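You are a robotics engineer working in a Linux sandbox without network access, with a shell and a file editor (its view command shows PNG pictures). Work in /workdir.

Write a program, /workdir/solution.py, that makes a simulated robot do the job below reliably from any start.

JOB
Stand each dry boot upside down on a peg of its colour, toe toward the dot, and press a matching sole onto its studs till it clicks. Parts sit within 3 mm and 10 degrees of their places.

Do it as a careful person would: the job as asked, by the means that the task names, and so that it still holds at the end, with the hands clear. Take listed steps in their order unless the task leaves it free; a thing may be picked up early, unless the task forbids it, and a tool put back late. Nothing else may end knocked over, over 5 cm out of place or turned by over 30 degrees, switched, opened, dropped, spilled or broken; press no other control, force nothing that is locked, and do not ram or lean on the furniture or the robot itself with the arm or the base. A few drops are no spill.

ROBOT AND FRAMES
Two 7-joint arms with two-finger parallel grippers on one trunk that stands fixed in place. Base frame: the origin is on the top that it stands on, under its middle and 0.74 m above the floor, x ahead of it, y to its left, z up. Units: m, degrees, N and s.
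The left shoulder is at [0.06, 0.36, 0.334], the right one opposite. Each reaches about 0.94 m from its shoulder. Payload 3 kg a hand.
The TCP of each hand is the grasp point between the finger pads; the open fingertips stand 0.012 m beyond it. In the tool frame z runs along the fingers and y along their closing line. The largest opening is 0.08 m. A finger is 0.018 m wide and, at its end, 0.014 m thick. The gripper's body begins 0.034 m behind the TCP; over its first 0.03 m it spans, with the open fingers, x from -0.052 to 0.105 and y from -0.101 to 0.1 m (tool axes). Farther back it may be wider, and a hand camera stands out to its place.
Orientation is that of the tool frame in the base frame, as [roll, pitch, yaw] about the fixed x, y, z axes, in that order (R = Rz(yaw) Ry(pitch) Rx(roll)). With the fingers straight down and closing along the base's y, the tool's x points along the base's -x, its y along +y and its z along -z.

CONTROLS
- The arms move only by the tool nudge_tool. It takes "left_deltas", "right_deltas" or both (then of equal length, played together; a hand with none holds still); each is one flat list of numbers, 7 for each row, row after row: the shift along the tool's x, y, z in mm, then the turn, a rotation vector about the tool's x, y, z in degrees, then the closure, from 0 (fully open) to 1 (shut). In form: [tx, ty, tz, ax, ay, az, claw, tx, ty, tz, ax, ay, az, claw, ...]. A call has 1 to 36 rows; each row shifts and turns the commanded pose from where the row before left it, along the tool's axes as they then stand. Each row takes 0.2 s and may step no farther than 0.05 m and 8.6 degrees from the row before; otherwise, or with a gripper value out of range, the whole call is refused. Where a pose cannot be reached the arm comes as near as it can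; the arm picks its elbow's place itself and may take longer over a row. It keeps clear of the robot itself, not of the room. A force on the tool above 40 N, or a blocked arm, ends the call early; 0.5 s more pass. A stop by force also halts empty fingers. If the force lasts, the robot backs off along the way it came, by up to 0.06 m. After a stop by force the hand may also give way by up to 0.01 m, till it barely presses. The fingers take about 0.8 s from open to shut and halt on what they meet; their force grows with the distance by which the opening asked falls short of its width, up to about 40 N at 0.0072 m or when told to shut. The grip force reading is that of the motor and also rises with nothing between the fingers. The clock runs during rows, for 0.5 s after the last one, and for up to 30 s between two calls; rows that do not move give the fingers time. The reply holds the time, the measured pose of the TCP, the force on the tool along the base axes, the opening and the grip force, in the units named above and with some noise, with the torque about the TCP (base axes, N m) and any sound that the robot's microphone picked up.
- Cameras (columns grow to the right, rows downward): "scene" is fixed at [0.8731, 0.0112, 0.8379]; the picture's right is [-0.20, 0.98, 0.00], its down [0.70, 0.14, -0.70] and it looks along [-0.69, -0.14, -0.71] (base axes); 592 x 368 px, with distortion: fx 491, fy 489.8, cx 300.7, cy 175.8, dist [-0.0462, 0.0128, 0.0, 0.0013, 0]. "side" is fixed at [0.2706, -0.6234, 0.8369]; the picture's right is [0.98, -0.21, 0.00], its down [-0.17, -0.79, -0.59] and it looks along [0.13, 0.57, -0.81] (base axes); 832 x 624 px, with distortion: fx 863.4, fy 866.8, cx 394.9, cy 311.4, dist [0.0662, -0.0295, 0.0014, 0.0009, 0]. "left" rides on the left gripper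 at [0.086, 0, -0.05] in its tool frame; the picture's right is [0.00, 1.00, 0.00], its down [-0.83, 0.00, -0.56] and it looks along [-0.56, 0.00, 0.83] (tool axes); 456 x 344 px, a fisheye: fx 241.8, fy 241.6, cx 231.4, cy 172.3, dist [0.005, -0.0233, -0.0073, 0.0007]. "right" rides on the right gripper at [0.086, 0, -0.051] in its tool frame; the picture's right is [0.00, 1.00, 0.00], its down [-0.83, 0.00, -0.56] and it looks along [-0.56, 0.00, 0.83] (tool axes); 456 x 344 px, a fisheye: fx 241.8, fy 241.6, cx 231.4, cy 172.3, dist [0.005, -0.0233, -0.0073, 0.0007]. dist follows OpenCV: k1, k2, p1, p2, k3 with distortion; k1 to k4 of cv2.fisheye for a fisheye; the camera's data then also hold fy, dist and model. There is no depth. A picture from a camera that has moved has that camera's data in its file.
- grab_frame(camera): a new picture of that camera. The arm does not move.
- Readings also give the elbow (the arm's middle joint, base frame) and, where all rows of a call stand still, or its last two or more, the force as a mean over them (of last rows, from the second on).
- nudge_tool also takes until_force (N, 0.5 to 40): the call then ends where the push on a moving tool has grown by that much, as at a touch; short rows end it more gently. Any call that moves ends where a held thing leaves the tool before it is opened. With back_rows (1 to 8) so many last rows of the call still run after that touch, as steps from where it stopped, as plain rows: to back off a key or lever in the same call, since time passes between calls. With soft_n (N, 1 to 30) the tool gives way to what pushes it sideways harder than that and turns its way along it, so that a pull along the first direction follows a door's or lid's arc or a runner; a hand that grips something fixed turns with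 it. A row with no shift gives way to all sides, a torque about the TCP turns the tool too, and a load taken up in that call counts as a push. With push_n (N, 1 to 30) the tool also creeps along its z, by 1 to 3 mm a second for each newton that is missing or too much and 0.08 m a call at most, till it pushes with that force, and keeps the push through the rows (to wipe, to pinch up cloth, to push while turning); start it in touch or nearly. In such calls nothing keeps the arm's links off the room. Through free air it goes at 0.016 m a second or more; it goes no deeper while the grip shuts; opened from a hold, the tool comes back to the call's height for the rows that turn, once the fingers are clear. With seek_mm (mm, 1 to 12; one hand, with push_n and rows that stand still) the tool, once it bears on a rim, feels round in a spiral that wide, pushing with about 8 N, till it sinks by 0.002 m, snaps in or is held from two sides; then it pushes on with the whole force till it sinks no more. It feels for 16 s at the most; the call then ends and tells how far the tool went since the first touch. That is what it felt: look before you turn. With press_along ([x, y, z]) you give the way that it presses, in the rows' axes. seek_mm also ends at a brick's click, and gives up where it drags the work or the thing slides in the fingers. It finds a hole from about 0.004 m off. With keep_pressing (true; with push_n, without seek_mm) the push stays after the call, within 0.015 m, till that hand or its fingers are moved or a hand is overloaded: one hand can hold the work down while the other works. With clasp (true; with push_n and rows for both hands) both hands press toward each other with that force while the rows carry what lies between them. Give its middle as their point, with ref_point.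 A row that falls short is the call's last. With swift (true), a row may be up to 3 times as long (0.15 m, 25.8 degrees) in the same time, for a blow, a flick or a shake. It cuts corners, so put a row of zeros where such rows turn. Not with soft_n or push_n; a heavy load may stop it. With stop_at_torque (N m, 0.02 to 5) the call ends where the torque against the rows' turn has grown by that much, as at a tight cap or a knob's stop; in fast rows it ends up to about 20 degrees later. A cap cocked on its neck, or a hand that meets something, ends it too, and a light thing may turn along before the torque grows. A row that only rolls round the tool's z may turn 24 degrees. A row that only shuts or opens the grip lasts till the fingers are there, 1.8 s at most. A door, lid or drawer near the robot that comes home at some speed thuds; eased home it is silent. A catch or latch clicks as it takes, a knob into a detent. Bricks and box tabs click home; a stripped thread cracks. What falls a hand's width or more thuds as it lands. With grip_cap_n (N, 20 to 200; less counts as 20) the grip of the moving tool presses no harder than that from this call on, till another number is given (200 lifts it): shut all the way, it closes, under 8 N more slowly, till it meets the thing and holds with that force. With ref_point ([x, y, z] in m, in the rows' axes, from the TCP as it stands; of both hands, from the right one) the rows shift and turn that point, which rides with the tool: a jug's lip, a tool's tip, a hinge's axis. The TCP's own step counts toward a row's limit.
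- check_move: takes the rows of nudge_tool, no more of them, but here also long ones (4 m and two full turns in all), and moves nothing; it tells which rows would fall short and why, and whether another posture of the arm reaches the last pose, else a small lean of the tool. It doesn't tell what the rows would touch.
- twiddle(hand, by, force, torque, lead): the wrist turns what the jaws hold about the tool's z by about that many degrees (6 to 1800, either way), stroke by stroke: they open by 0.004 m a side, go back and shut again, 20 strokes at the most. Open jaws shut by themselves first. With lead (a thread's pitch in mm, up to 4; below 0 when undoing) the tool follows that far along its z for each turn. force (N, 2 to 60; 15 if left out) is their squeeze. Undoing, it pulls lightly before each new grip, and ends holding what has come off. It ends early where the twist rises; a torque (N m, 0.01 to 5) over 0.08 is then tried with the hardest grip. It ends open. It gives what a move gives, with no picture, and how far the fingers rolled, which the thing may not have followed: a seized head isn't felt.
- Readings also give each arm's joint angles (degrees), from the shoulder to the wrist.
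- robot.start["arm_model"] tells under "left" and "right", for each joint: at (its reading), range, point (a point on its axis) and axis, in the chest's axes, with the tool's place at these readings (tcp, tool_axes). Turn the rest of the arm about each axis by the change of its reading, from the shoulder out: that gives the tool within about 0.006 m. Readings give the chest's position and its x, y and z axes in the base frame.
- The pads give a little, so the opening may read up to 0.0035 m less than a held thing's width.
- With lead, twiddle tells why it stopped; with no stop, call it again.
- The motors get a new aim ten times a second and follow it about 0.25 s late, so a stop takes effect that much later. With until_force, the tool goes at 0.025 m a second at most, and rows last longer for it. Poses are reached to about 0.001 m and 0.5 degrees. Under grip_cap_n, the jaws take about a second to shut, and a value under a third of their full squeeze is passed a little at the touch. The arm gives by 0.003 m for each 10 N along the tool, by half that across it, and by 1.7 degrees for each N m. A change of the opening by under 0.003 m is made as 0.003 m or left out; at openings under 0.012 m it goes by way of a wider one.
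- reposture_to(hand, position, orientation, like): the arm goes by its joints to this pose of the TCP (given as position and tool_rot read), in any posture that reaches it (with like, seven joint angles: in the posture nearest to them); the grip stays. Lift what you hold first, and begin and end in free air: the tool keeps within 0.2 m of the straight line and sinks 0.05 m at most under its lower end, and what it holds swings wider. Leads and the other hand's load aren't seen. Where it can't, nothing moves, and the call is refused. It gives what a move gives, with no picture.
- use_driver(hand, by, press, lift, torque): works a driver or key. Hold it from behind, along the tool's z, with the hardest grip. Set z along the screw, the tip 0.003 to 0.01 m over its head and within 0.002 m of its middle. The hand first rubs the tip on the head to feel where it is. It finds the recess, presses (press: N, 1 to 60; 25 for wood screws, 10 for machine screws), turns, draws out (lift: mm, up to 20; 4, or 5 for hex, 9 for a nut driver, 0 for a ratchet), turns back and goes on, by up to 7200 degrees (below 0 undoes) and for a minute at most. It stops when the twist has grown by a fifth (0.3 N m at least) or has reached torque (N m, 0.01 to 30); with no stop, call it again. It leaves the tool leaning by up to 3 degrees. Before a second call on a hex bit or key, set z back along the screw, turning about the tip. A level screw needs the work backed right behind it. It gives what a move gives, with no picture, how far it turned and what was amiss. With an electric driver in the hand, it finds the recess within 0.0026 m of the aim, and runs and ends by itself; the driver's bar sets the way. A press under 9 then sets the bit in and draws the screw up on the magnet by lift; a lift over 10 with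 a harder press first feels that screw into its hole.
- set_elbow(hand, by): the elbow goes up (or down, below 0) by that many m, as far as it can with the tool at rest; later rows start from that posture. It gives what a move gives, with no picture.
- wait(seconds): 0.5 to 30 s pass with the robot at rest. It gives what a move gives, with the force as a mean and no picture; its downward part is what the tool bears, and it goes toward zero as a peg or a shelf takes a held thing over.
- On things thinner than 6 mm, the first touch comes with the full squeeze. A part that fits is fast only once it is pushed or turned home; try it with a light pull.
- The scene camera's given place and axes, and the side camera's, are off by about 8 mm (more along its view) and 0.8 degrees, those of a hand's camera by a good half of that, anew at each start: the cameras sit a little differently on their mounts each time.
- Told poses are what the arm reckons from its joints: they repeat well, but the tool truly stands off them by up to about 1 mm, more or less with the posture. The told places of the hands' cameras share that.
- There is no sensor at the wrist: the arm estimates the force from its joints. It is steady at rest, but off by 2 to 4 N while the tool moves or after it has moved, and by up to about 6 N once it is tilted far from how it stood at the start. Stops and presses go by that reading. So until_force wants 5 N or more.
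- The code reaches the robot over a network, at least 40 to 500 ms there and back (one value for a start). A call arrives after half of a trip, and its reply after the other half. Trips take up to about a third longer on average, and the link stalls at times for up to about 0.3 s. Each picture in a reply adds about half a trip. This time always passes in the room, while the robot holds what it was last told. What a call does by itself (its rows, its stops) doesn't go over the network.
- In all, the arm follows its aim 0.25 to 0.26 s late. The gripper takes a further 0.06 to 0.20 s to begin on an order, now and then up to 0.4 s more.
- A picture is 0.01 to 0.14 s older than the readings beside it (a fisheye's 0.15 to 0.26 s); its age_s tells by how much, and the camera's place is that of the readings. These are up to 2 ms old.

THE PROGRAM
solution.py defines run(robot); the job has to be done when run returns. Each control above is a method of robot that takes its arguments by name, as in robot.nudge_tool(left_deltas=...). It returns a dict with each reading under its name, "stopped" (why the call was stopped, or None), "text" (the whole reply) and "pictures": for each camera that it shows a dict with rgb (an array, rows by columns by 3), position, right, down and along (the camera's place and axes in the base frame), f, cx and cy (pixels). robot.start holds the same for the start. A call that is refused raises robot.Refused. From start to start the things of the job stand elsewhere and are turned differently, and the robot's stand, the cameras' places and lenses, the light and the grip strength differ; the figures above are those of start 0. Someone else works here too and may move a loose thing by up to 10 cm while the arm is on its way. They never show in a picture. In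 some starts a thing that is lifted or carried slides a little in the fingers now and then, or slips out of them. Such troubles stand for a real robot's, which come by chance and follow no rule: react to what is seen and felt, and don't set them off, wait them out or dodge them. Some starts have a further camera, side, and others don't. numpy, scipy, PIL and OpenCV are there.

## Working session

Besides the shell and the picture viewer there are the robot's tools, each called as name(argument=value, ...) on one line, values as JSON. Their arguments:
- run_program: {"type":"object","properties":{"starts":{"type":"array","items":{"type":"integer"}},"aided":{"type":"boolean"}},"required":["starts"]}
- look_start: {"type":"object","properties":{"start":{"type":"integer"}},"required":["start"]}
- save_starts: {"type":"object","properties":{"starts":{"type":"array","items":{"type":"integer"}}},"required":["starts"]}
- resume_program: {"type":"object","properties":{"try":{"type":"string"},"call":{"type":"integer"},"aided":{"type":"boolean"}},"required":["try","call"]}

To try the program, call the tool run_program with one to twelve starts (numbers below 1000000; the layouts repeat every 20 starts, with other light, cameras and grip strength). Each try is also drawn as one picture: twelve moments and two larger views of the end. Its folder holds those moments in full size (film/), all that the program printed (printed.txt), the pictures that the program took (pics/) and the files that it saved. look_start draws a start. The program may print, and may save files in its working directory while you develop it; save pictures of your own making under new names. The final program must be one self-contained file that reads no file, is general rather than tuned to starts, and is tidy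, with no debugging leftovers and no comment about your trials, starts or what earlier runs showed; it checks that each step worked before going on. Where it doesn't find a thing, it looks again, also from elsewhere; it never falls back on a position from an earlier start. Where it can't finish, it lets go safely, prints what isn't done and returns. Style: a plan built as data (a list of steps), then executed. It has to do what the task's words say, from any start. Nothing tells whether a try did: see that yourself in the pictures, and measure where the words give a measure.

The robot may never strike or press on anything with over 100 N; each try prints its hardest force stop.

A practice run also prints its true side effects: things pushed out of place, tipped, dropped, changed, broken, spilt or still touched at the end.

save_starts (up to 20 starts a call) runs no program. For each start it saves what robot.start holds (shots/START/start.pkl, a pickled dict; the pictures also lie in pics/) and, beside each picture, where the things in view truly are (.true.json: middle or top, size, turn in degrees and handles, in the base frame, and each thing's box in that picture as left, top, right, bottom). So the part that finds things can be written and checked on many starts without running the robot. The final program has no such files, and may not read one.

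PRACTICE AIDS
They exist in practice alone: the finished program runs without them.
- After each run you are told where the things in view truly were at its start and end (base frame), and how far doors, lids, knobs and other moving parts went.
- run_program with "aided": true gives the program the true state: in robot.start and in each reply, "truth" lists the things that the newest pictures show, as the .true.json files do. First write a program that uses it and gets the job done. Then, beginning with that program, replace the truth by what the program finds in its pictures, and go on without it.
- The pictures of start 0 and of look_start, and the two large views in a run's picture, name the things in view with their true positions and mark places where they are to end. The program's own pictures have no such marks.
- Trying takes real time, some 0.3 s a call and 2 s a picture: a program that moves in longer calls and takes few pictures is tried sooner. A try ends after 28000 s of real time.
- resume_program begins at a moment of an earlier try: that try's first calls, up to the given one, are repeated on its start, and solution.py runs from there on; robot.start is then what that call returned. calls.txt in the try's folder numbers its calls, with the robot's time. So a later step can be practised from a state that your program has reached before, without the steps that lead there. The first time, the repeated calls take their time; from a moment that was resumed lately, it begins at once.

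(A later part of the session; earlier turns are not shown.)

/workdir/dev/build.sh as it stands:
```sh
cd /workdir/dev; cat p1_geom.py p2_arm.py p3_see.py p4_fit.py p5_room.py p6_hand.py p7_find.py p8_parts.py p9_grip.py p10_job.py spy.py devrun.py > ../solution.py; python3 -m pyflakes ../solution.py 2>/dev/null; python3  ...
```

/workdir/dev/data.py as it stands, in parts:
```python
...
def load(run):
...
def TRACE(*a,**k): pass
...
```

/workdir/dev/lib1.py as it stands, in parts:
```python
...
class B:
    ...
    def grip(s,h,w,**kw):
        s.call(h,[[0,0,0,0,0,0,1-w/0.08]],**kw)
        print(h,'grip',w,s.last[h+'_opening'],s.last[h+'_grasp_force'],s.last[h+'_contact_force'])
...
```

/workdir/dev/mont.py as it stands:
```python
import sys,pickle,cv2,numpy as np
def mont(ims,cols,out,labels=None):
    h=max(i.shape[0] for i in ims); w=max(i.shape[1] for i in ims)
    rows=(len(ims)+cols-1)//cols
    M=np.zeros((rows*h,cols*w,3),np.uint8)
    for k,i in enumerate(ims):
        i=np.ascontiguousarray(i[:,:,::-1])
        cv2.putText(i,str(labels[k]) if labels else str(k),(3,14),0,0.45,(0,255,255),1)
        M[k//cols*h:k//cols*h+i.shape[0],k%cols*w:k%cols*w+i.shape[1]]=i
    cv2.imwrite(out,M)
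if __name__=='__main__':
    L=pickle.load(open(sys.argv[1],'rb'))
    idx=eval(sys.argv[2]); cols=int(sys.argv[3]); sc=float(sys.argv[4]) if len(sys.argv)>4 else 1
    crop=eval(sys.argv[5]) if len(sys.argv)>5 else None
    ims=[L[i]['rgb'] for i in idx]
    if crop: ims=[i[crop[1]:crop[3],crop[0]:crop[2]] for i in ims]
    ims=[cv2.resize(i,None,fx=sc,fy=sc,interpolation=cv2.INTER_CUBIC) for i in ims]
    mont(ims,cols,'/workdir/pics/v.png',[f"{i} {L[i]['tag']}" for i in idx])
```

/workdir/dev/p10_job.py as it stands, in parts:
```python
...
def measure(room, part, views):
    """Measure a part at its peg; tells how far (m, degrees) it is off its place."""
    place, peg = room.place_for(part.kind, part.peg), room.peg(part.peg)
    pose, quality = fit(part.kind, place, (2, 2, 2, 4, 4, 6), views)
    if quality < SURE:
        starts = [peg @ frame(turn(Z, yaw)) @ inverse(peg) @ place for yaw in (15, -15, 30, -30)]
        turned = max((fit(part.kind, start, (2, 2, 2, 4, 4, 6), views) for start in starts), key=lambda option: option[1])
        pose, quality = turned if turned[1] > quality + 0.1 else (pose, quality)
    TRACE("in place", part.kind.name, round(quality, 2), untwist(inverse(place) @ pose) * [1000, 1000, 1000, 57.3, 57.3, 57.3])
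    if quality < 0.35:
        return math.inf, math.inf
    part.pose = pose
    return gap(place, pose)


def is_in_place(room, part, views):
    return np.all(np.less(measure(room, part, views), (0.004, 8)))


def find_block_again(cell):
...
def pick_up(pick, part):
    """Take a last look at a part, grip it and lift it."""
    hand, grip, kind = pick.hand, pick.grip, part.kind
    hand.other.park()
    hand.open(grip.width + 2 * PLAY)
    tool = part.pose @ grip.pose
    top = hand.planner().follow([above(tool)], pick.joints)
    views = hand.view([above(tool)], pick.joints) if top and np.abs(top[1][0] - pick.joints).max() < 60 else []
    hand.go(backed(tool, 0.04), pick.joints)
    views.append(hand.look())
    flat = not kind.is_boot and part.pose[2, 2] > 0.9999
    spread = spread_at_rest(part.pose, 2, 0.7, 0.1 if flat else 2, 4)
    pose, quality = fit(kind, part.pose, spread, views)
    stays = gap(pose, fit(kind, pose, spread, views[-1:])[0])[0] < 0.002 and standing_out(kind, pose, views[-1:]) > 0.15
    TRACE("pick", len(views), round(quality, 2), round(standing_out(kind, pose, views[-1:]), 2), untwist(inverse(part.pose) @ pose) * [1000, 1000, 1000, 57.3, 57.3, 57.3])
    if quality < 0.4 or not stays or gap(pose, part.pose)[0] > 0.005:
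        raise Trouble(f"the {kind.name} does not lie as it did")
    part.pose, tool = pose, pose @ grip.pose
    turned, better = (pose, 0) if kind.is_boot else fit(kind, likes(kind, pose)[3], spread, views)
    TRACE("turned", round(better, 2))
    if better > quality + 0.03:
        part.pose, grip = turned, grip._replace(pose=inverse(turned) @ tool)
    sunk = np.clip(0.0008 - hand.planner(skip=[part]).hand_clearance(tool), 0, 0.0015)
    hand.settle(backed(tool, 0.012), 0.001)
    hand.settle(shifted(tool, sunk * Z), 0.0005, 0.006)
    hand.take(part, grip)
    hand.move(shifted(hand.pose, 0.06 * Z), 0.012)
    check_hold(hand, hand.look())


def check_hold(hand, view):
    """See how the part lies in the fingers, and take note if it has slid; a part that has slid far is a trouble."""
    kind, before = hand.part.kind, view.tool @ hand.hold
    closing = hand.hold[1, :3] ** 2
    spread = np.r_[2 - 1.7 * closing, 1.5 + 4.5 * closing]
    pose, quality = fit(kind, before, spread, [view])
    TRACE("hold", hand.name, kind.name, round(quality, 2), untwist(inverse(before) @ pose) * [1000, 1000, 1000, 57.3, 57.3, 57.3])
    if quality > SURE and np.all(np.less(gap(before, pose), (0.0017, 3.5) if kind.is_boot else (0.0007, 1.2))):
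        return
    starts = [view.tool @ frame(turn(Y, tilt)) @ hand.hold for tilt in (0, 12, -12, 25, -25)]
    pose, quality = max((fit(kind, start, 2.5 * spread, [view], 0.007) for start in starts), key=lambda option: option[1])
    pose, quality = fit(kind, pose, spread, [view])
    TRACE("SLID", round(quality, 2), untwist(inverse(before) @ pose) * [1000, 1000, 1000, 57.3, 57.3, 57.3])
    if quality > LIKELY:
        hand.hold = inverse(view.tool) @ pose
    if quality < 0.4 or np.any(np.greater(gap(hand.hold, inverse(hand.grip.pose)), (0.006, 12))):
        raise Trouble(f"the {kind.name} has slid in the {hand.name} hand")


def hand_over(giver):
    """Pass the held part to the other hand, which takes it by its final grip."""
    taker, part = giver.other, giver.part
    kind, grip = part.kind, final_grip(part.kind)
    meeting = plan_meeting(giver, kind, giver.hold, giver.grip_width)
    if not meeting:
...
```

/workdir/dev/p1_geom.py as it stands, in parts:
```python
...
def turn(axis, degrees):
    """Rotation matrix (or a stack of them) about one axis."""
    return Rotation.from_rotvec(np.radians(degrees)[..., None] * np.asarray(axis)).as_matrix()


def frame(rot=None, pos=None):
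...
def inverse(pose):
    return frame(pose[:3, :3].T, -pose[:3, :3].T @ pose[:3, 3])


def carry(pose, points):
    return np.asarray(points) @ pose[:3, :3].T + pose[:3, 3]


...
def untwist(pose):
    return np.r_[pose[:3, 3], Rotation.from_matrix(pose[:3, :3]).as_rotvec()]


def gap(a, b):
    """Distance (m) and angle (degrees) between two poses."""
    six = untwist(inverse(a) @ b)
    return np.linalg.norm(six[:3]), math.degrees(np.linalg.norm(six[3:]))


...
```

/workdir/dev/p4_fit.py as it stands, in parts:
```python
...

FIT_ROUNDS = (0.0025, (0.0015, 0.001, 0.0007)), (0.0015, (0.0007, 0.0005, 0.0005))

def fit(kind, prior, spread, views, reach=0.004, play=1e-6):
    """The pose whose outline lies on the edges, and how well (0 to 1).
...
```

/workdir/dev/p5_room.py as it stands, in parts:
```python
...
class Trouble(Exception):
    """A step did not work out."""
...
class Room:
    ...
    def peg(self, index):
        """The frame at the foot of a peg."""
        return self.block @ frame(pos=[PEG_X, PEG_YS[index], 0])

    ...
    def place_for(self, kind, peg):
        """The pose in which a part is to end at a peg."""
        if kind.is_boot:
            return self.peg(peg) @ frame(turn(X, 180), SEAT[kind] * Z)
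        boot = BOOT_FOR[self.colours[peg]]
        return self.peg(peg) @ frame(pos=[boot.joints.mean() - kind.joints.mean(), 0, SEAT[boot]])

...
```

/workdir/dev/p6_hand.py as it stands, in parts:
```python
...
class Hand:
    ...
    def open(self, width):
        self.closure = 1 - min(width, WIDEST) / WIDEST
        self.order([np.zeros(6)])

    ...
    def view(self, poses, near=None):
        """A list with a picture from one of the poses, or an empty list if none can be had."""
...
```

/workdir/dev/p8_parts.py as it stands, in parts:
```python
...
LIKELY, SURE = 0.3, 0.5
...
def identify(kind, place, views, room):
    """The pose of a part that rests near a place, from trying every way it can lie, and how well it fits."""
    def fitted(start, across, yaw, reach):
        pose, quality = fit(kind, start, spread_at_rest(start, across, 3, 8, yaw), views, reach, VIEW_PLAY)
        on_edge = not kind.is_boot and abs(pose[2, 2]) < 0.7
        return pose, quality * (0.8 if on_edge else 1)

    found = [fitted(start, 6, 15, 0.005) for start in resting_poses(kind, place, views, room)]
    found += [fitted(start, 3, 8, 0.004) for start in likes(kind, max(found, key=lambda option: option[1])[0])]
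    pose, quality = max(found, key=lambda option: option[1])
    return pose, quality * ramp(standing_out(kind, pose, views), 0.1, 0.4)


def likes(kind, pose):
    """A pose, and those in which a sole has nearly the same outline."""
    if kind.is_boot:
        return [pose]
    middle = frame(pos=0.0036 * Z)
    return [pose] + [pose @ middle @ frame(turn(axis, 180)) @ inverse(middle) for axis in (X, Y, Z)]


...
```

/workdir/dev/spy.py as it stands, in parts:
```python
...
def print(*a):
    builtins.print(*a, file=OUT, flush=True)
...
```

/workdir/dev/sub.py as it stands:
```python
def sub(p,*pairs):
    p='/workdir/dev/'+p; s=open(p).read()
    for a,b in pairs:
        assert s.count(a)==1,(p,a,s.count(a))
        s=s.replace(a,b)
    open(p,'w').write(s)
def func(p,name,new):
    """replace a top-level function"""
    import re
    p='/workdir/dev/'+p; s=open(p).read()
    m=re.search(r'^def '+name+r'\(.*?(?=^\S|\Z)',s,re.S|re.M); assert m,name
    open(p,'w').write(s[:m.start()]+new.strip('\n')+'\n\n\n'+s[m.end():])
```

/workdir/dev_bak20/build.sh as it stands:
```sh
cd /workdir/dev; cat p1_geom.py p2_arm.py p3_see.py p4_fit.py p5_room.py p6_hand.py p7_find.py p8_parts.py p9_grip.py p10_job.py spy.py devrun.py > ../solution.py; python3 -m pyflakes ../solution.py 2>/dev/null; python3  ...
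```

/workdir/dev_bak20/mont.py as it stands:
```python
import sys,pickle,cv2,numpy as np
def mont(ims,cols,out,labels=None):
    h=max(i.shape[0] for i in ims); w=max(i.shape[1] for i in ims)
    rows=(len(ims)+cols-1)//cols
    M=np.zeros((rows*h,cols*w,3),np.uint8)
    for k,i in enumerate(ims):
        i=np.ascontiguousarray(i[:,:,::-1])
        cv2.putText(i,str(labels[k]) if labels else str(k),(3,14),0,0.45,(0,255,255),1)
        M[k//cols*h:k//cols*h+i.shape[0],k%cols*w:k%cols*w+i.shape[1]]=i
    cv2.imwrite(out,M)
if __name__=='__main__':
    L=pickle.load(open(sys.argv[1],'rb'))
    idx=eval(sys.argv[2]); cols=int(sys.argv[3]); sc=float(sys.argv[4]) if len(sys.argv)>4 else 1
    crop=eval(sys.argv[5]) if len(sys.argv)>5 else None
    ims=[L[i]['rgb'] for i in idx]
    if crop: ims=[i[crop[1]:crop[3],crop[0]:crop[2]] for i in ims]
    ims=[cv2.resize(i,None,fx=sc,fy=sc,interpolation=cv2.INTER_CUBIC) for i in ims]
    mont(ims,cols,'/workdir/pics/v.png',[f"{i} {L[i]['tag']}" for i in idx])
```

```bash
cd /workdir/dev; cat > /tmp/e.py <<'EOF'
exec(open('/workdir/dev/sub.py').read())
func('p10_job.py','check_hold','''
def check_hold(hand, view):
    """See how the part lies in the fingers, and take note if it has slid; a part that has slid far is a trouble."""
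    kind, before = hand.part.kind, view.tool @ hand.hold
    across, closing = hand.hold[:2, :3] ** 2
    spread = np.r_[2 - 1.7 * closing, 1.5 + 4.5 * closing]
    pose, quality = fit(kind, before, spread, [view])
    TRACE("hold", hand.name, kind.name, round(quality, 2), untwist(inverse(before) @ pose) * [1000, 1000, 1000, 57.3, 57.3, 57.3])
    if quality > SURE and np.all(np.less(gap(before, pose), (0.0017, 3.5) if kind.is_boot else (0.0007, 1.2))):
        return
    if kind.is_boot:
        pose, quality = fit(kind, pose, spread, [view])
    else:
        pose, quality = fit(kind, before, np.r_[0.4 + 5 * across, spread[3:]], [view], 0.006)
    if quality < (SURE if kind.is_boot else 0.7):
        starts = [view.tool @ frame(turn(Y, tilt)) @ hand.hold for tilt in (0, 12, -12, 25, -25)]
        tilted = best_of(fit(kind, start, 2.5 * spread, [view], 0.007) for start in starts)[0]
        pose, quality = rather(fit(kind, tilted, spread, [view]), (pose, quality))
    TRACE("SLID", round(quality, 2), untwist(inverse(before) @ pose) * [1000, 1000, 1000, 57.3, 57.3, 57.3])
    if quality > LIKELY:
        hand.hold = inverse(view.tool) @ pose
    if quality < 0.4 or np.any(np.greater(gap(hand.hold, inverse(hand.grip.pose)), (0.0065, 12))):
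        raise Trouble(f"the {kind.name} has slid in the {hand.name} hand")
''')
sub('p4_fit.py',('''FIT_ROUNDS =''','''def best_of(fits):
    return max(fits, key=lambda option: option[1])


def rather(unlikely, likely):
    """Of two fits, the likely one unless the other is clearly better."""
    return unlikely if unlikely[1] > likely[1] + 0.1 else likely


FIT_ROUNDS ='''))
sub('p10_job.py',('''        turned = max((fit(part.kind, start, (2, 2, 2, 4, 4, 6), views) for start in starts), key=lambda option: option[1])
        pose, quality = turned if turned[1] > quality + 0.1 else (pose, quality)
''','''        pose, quality = rather(best_of(fit(part.kind, start, spread, views) for start in starts), (pose, quality))
'''),('''    place, peg = room.place_for(part.kind, part.peg), room.peg(part.peg)
    pose, quality = fit(part.kind, place, (2, 2, 2, 4, 4, 6), views)
''','''    place, peg, spread = room.place_for(part.kind, part.peg), room.peg(part.peg), (2, 2, 2, 4, 4, 6)
    pose, quality = fit(part.kind, place, spread, views)
'''))
sub('p8_parts.py',('likes(kind, max(found, key=lambda option: option[1])[0])]\n    pose, quality = max(found, key=lambda option: option[1])','likes(kind, best_of(found)[0])]\n    pose, quality = best_of(found)'))
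EOF
python3 /tmp/e.py; bash build.sh; grep -n -B14 -A12 "not where it was" ../runs/022_start1238/trace.txt | cut -c1-170; echo; grep -n -B10 -A6 "has slid" ../runs/022_start1150/trace.txt | cut -c1-170
```

```text
69-  614 87 marks [0.48 0.29 0.   0.45 0.34 0.2  0.2  0.23] [-1.1  0.   0.1] 0.0
70-  614 87 in place pink boot 0.58 [ 0.6 -0.5  1.1 -1.4 -0.4  1.2]
71-  614 87 studs [-2.5 -0.1] [15.4 -0.1]
72-  624 87 touch [ 0.008 -0.402  0.923] [1.8, 1.4, 5.9]
73-  627 87 push 19 True [ 1.3 -0.6 -1.4] [4.4, 0.9, 12.3]
74-  636 89 marks [0.57 0.25 0.   0.39 0.25 0.12 0.16 0.21] [-0.325  0.001  0.152] 0.0
75-  636 89 in place brown sole 0.92 [1.1 0.2 0.3 0.4 3.6 0.1]
76-  650 91 plan black sole 0.92 [ 0.415 -0.163  0.013] [0. 0. 1.] ('left', 237, 0, (False, 1))
77-  669 93 pick 2 0.8 0.47 [ 0.02  0.86  0.45  0.    0.01 -0.67]
78-  669 93 turned 0.54
79-  682 94 hold left black sole 0.96 [-0.31  0.05  0.01 -0.11  0.15 -0.35]
80-  694 96 hold left black sole 0.96 [-0.23  0.04 -0.05 -0.09  0.29 -0.31]
81-  694 96 marks [0.32 0.   0.29 0.77 0.07 0.   0.16 0.36] [ 0.306  0.201 -0.047] -0.0
82-  694 96 in place blue boot 0.58 [ 3.6 -0.2  2.  -0.7 -6.3  0.6]
83:press a sole onto blue boot 1: the blue boot is not where it was
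84-  748 107 block again [0.9  0.88 1.   1.   0.36 0.33 0.57 0.67] [277.1 -99.8  34. ]
85-  748 107 in place blue boot 0.61 [ 1.8 -0.3 -0.8 -0.5 -2.9  0.7]
86-  748 107 in place blue boot 0.72 [ 2.   0.8 -0.2  1.8 -4.2  0.9]
87-  770 107 put down black sole [0.378 0.11  0.023] [ 0.485 -0.085  0.449]
88-  784 109 plan black sole 0.94 [ 0.184 -0.134  0.004] [0. 0. 1.] None
89-  784 109 bring out ('right', 217, 19, 0.024) None
90-  804 110 pick 1 0.93 0.85 [-0.44  0.44 -0.11  0.    0.    0.49]
91-  804 110 turned 0.64
92-  818 111 hold right black sole 0.86 [ 2.5 -0.1 -1.   0.1 -1.3 -0.3]
93-  818 111 SLID 0.87 [ 2.5 -0.2 -1.  -0.3 -1.5  0.1]
94-  829 111 put down black sole [0.376 0.04  0.03 ] [-0.15  -0.129  0.648]
95-  844 113 plan black sole 0.9 [0.385 0.11  0.013] [0. 0. 1.] ('left', 266, 0, (False, 1))

47-  464 67 marks [1.   1.   1.   0.38 0.93 0.73 0.38 0.36] [ 0.311 -0.497  0.62 ] 0.2
48-  474 67 boot down [-0.053  0.003  0.398] [-0.4, -0.8, 1.7]
49-  484 69 marks [0.   1.   1.   0.   0.   0.77 0.5  0.34] [-0.032 -0.028 -0.449] 0.3
50-  484 69 in place blue boot 0.58 [ 0.9  0.2 -0.8  0.2 -4.2  0.8]
51-  492 71 plan blue boot 0.79 [ 0.171 -0.158  0.022] [0.034 0.998 0.044] ('left', 236, 14, (True, 1))
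52-  502 72 pick 1 0.8 0.91 [ 0.4 -0.8  1.1 -0.2 -0.  -0.5]
53-  502 72 turned 0
54-  511 73 hold left blue boot 0.83 [ 0.02 -0.47  0.15 -0.36  0.08  0.02]
55-  519 74 hold left blue boot 0.55 [-0.  -6.  -0.2 -6.2  0.1 -0.5]
56-  519 74 SLID 0.51 [ -0.  -11.6   5.7 -19.3  -0.    0.4]
57:stand blue boot 2 on its peg: the blue boot has slid in the left hand
58-  527 74 put down blue boot [ 0.294 -0.081  0.03 ] [-0.351 -0.178  0.047]
59-  539 76 plan blue boot 0.83 [ 0.273 -0.096  0.022] [0.027 0.998 0.052] ('right', 251, 3, (True, 1))
60-  560 78 pick 2 0.78 0.95 [ 0.2 -1.3 -0.5  0.6 -0.2 -0.4]
61-  560 78 turned 0
62-  569 79 hold right blue boot 0.66 [-0.  -0.9  2.1 -1.1 -0.5 -0.1]
63-  569 79 SLID 0.66 [-0.  -1.1  3.1 -1.7 -0.6 -0.2]
--
101-  841 105 turned 0.78
102-  855 106 hold right brown sole 0.91 [ 0.02  0.   -0.12 -0.28  0.97  0.1 ]
103-  875 106 put down brown sole [0.284 0.048 0.026] [-0.429 -0.579  0.424]
104-  892 108 plan brown sole 0.93 [0.28  0.049 0.015] [-0.112 -0.024 -0.993] ('left', 235, 31, (True, 2))
105-  906 109 pick 1 0.95 0.89 [-0.52 -0.3   0.16 -0.57 -0.31 -0.29]
106-  906 109 turned 0.78
107-  914 110 hold left brown sole 0.71 [-0.   0.1 -0.1 -2.7  0.7  0.8]
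108-  914 110 SLID 0.74 [-0.1  0.4  0.2 -3.3  0.3  1.8]
109-  925 111 hold left brown sole 0.24 [ 0.1  0.1 -0.1 -2.6  2.5  1.6]
110-  925 111 SLID 0.64 [-0.2 -1.3 -1.4  2.1  8.7 13.5]
111:press a sole onto pink boot 2: the brown sole has slid in the left hand
112-  938 111 put down brown sole [0.279 0.049 0.028] [-0.816 -0.274  0.088]
113-  949 113 plan brown sole 0.91 [0.277 0.049 0.015] [-0.108  0.003 -0.994] ('left', 235, 31, (True, 2))
114-  961 114 pick 1 0.95 0.9 [-0.5 -0.  -0.1  0.1  0.1 -1.1]
115-  961 114 turned 0.79
116-  974 115 hold left brown sole 0.86 [-0.1 -0.3  0.  -1.4 -0.  -0.3]
117-  974 115 SLID 0.88 [-0.3 -0.2  0.2 -2.   0.4 -1.2]
```

```bash
cd /workdir; ls runs/022_start1238 runs/022_start1238/film | head -40; ls runs | tail -5; cat runs/022_start1238/printed.txt | tail -30
```

```text
runs/022_start1238:
calls.txt
film
film.png
log.pkl
pics
printed.txt
solution.py
trace.txt

runs/022_start1238/film:
00_0s.png
01_37s.png
02_74s.png
03_114s.png
04_163s.png
05_231s.png
06_325s.png
07_448s.png
08_616s.png
09_726s.png
10_850s.png
11_973s.png
022_start1150
022_start1172
022_start1193
022_start1215
022_start1238
```

View /workdir/runs/022_start1238/film.png

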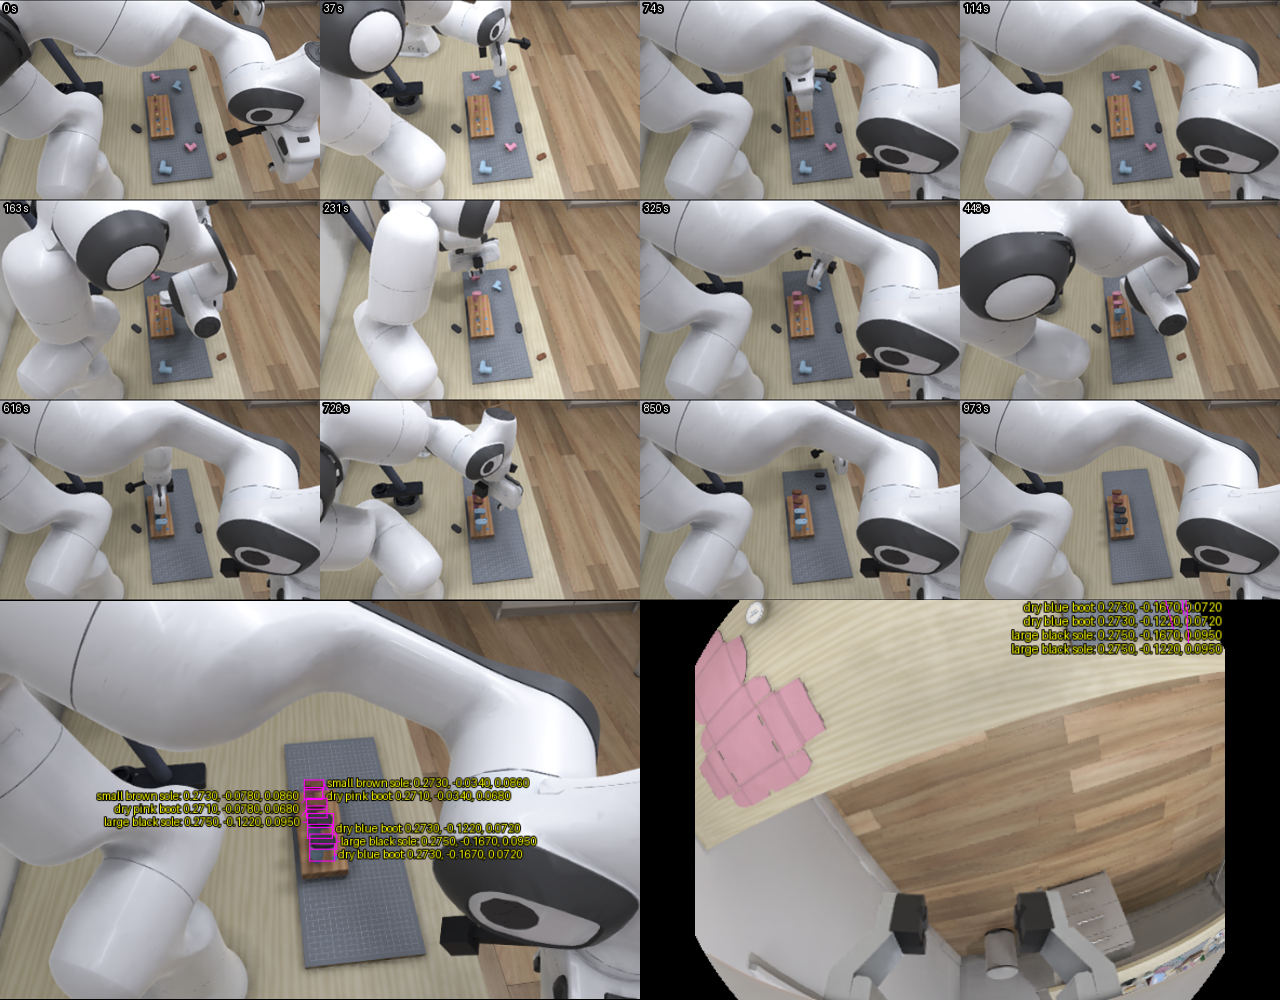

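```bash
cd /workdir; cat > dev/t34.py <<'EOF'
exec(open('/workdir/dev/data.py').read())
for run in sorted(glob.glob('/workdir/runs/02[12]_start*')):
    D=pickle.load(open(run+'/log.pkl','rb')); d=D['log'][-1]
    T=[t for dd in D['log'][-3:] for t in dd['truth']]
    blk=[t for t in T if 'block' in t['name'] or 'rack' in t['name']]
    seen={}
    for t in T:
        if ('boot' in t['name'] or 'sole' in t['name']) and t['centre'][2]>0.06 and abs(t['centre'][0]-d['state']['block'][0,3])<0.03: seen[(t['name'],round(t['centre'][1],3))]=t
    B=d['state']['block']
    print(run[-13:], ' | '.join(f"{t['name'][-9:]} {np.round(1000*carry(inverse(B),t['centre'])).astype(int)} y{t['yaw']:.0f} t{t.get('tilt',0)}" for k,t in sorted(seen.items(),key=lambda kv:(kv[0][0]))))
print([t for t in T if 'boot' not in t['name'] and 'sole' not in t['name']][:8])
EOF
python3 dev/t34.py
```

```text
s/021_start21 blue boot [ -4 -65  36] y90 t1 | blue boot [ -4 -21  36] y90 t3 | pink boot [-5 22 32] y89 t4 | pink boot [-4 67 32] y90 t4 | lack sole [ -2 -21  59] y90 t3 | lack sole [ -3 -65  60] y90 t1 | rown sole [-2 66 50] y90 t4 | rown sole [-3 22 50] y90 t4
/021_start219 blue boot [ -4 -66  38] y90 t4 | blue boot [ -4 -21  38] y91 t3 | pink boot [-5 23 34] y91 t4 | pink boot [-5 66 34] y90 t4 | lack sole [ -2 -21  61] y90 t3 | lack sole [ -2 -65  61] y90 t4 | rown sole [-4 23 52] y90 t4 | rown sole [-4 67 52] y90 t4
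/021_start236 blue boot [ -4 -66  38] y90 t2 | blue boot [ -4 -22  38] y90 t3 | pink boot [-5 23 34] y90 t4 | pink boot [-5 67 34] y90 t4 | lack sole [ -2 -22  61] y90 t3 | lack sole [ -3 -66  61] y90 t2 | rown sole [-4 23 52] y90 t4 | rown sole [-4 67 52] y90 t4
/021_start247 blue boot [ -3 -66  38] y90 t4 | blue boot [ -3 -22  38] y90 t2 | pink boot [-4 22 34] y89 t4 | pink boot [-4 66 34] y90 t2 | lack sole [ -1 -66  61] y90 t4 | lack sole [ -2 -22  61] y90 t2 | rown sole [-3 22 52] y90 t4 | rown sole [-3 66 52] y91 t2
s/021_start44 blue boot [ -4 -66  38] y89 t4 | blue boot [ -4 -21  38] y91 t4 | pink boot [-6 23 34] y90 t4 | pink boot [-5 67 34] y90 t4 | lack sole [ -2 -66  61] y90 t4 | lack sole [ -2 -21  61] y90 t4 | rown sole [-4 23 52] y90 t4 | rown sole [-4 67 52] y90 t4
s/021_start91 blue boot [ -3 -23  38] y92 t4 | blue boot [ -3 -66  38] y92 t4 | pink boot [-5 21 34] y91 t4 | pink boot [-6 66 34] y92 t4 | lack sole [ -2 -22  61] y92 t4 | lack sole [ -1 -66  61] y92 t4 | rown sole [-4 66 52] y92 t4 | rown sole [-4 21 52] y92 t4
022_start1000 blue boot [ -3 -67  39] y90 t4 | blue boot [ -4 -22  39] y91 t4 | pink boot [-7 66 35] y91 t4 | pink boot [-7 22 35] y90 t4 | lack sole [ -1 -67  62] y90 t4 | lack sole [ -2 -22  62] y90 t4 | rown sole [-5 22 53] y90 t4 | rown sole [-5 66 53] y91 t4
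022_start1022 blue boot [ -3 -66  38] y90 t4 | blue boot [ -3 -23  38] y90 t3 | pink boot [-5 22 34] y92 t4 | pink boot [-4 66 34] y90 t0 | lack sole [ -2 -23  61] y90 t3 | lack sole [ -1 -67  61] y91 t4 | rown sole [-3 23 52] y91 t4 | rown sole [-4 66 53] y90 t0
022_start1043 blue boot [ -3 -66  37] y96 t4 | blue boot [ -3 -22  37] y94 t4 | pink boot [-5 22 33] y93 t3 | pink boot [-5 66 33] y94 t4 | lack sole [ -1 -66  60] y94 t4 | lack sole [ -1 -22  60] y94 t4 | rown sole [-4 22 51] y93 t3 | rown sole [-3 66 51] y94 t4
022_start1065 blue boot [ -4 -66  38] y91 t2 | pink boot [-5 22 34] y90 t4 | pink boot [-6 66 34] y89 t1 | lack sole [ -3 -66  61] y91 t2 | rown sole [-5 66 53] y91 t1 | rown sole [-4 23 52] y90 t4
022_start1087 blue boot [ -4 -66  37] y91 t4 | blue boot [ -4 -22  37] y91 t4 | pink boot [-5 66 33] y89 t2 | pink boot [-5 22 33] y90 t4 | lack sole [ -2 -22  60] y90 t4 | lack sole [ -2 -66  60] y90 t4 | rown sole [-4 67 51] y89 t2 | rown sole [-3 22 51] y90 t4
022_start1108 blue boot [ -3 -66  37] y91 t3 | blue boot [ -3 -22  37] y91 t4 | pink boot [-4 66 33] y90 t2 | pink boot [-4 21 33] y88 t4 | lack sole [ -1 -22  60] y90 t4 | lack sole [ -1 -66  60] y90 t3 | rown sole [-2 21 51] y90 t4 | rown sole [-3 66 51] y91 t2
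022_start1129 blue boot [ -5 -66  38] y91 t2 | blue boot [ -4 -22  38] y90 t3 | pink boot [-6 22 34] y90 t3 | pink boot [-6 66 34] y90 t4 | lack sole [ -4 -66  61] y91 t2 | lack sole [ -2 -22  61] y90 t3 | rown sole [-4 67 52] y90 t4 | rown sole [-4 21 52] y90 t3
022_start1150 blue boot [ -4 -22  38] y90 t2 | blue boot [ -5 -66  38] y89 t2 | pink boot [-5 23 34] y91 t4 | pink boot [-5 67 34] y90 t4 | lack sole [ -2 -22  61] y90 t2 | lack sole [ -4 -66  61] y90 t2 | rown sole [-4 23 52] y90 t4 | rown sole [-3 67 52] y90 t4
022_start1172 blue boot [ -4 -67  38] y90 t3 | blue boot [ -4 -23  38] y90 t3 | pink boot [-7 66 34] y90 t1 | pink boot [-6 21 34] y90 t4 | lack sole [ -3 -67  61] y90 t3 | lack sole [ -2 -23  61] y90 t3 | rown sole [-4 21 52] y90 t4 | rown sole [-6 66 53] y90 t1
022_start1193 blue boot [ -4 -68  37] y90 t4 | blue boot [ -5 -23  37] y89 t1 | pink boot [-7 21 33] y91 t3 | pink boot [-6 64 33] y89 t4 | lack sole [ -2 -68  60] y90 t4 | lack sole [ -4 -23  61] y89 t1 | rown sole [-5 21 51] y90 t3 | rown sole [-5 65 51] y89 t4
022_start1215 blue boot [ -4 -66  38] y90 t3 | blue boot [ -4 -21  38] y90 t3 | pink boot [-5 22 34] y90 t4 | pink boot [-5 66 34] y90 t3 | lack sole [ -2 -66  61] y90 t3 | lack sole [ -2 -21  61] y90 t3 | rown sole [-4 22 52] y90 t4 | rown sole [-4 66 52] y91 t3
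022_start1238 blue boot [ -3 -66  38] y89 t4 | blue boot [ -3 -21  38] y90 t4 | pink boot [-6 67 34] y91 t4 | pink boot [-6 23 34] y91 t4 | lack sole [ -1 -66  61] y90 t4 | lack sole [ -1 -21  61] y90 t4 | rown sole [-4 23 52] y90 t4 | rown sole [-4 67 52] y91 t4
[{'name': 'peg block', 'centre': [0.276, -0.1, 0.04], 'size': [0.184, 0.084, 0.061], 'yaw': 90.0, 'tilt': 0, 'foot_top_z': [0.009, 0.07]}, {'name': 'small work board', 'centre': [0.325, -0.1, 0.005], 'size': [0.5, 0.2, 0.009], 'yaw': 90.0, 'tilt': 0, 'foot_top_z': [0.0, 0.009]}, {'name': 'peg block', 'centre': [0.276, -0.1, 0.04], 'size': [0.184, 0.084, 0.061], 'yaw': 90.0, 'tilt': 0, 'foot_top_z': [0.009, 0.07]}, {'name': 'small work board', 'centre': [0.325, -0.1, 0.005], 'size': [0.5, 0.2, 0.009], 'yaw': 90.0, 'tilt': 0, 'foot_top_z': [0.0, 0.009]}, {'name': 'peg block', 'centre': [0.276, -0.1, 0.04], 'size': [0.184, 0.084, 0.061], 'yaw': 90.0, 'tilt': 0, 'foot_top_z': [0.009, 0.07]}, {'name': 'small work board', 'centre': [0.325, -0.1, 0.005], 'size': [0.5, 0.2, 0.009], 'yaw': 90.0, 'tilt': 0, 'foot_top_z': [0.0, 0.009]}]
```

```bash
cd /workdir/dev; cat > /tmp/e.py <<'EOF'
exec(open('/workdir/dev/sub.py').read())
sub('p10_job.py',('''def is_in_place(room, part, views):
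    return np.all(np.less(measure(room, part, views), (0.004, 8)))
''','''def is_in_place(room, part, views):
    """Whether a part is at its place, allowing for the lean that a boot takes on its peg."""
    return np.all(np.less(measure(room, part, views), (0.005, 9) if part.kind.is_boot else (0.004, 8)))
'''))
EOF
python3 /tmp/e.py; bash build.sh; grep -n "best_of\|rather\|outline_likeness" p*.py | cut -c1-160; grep -n "key=lambda option: option\[1\]" p*.py | cut -c1-160
```

```text
p10_job.py:69:        pose, quality = rather(best_of(fit(part.kind, start, spread, views) for start in starts), (pose, quality))
p10_job.py:201:        tilted = best_of(fit(kind, start, 2.5 * spread, [view], 0.007) for start in starts)[0]
p10_job.py:202:        pose, quality = rather(fit(kind, tilted, spread, [view]), (pose, quality))
p3_see.py:114:    def outline_likeness(self, colour, inner):
p4_fit.py:113:    likeness = view.outline_likeness(kind.colour, np.percentile(view.light[inner], 60))
p4_fit.py:119:def best_of(fits):
p4_fit.py:123:def rather(unlikely, likely):
p8_parts.py:71:    found += [fitted(start, 3, 8, 0.004) for start in likes(kind, best_of(found)[0])]
p8_parts.py:72:    pose, quality = best_of(found)
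p10_job.py:89:    block, shares = max((fit_marks(guess, close) for guess in guesses), key=lambda option: option[1].sum())
p4_fit.py:120:    return max(fits, key=lambda option: option[1])
```

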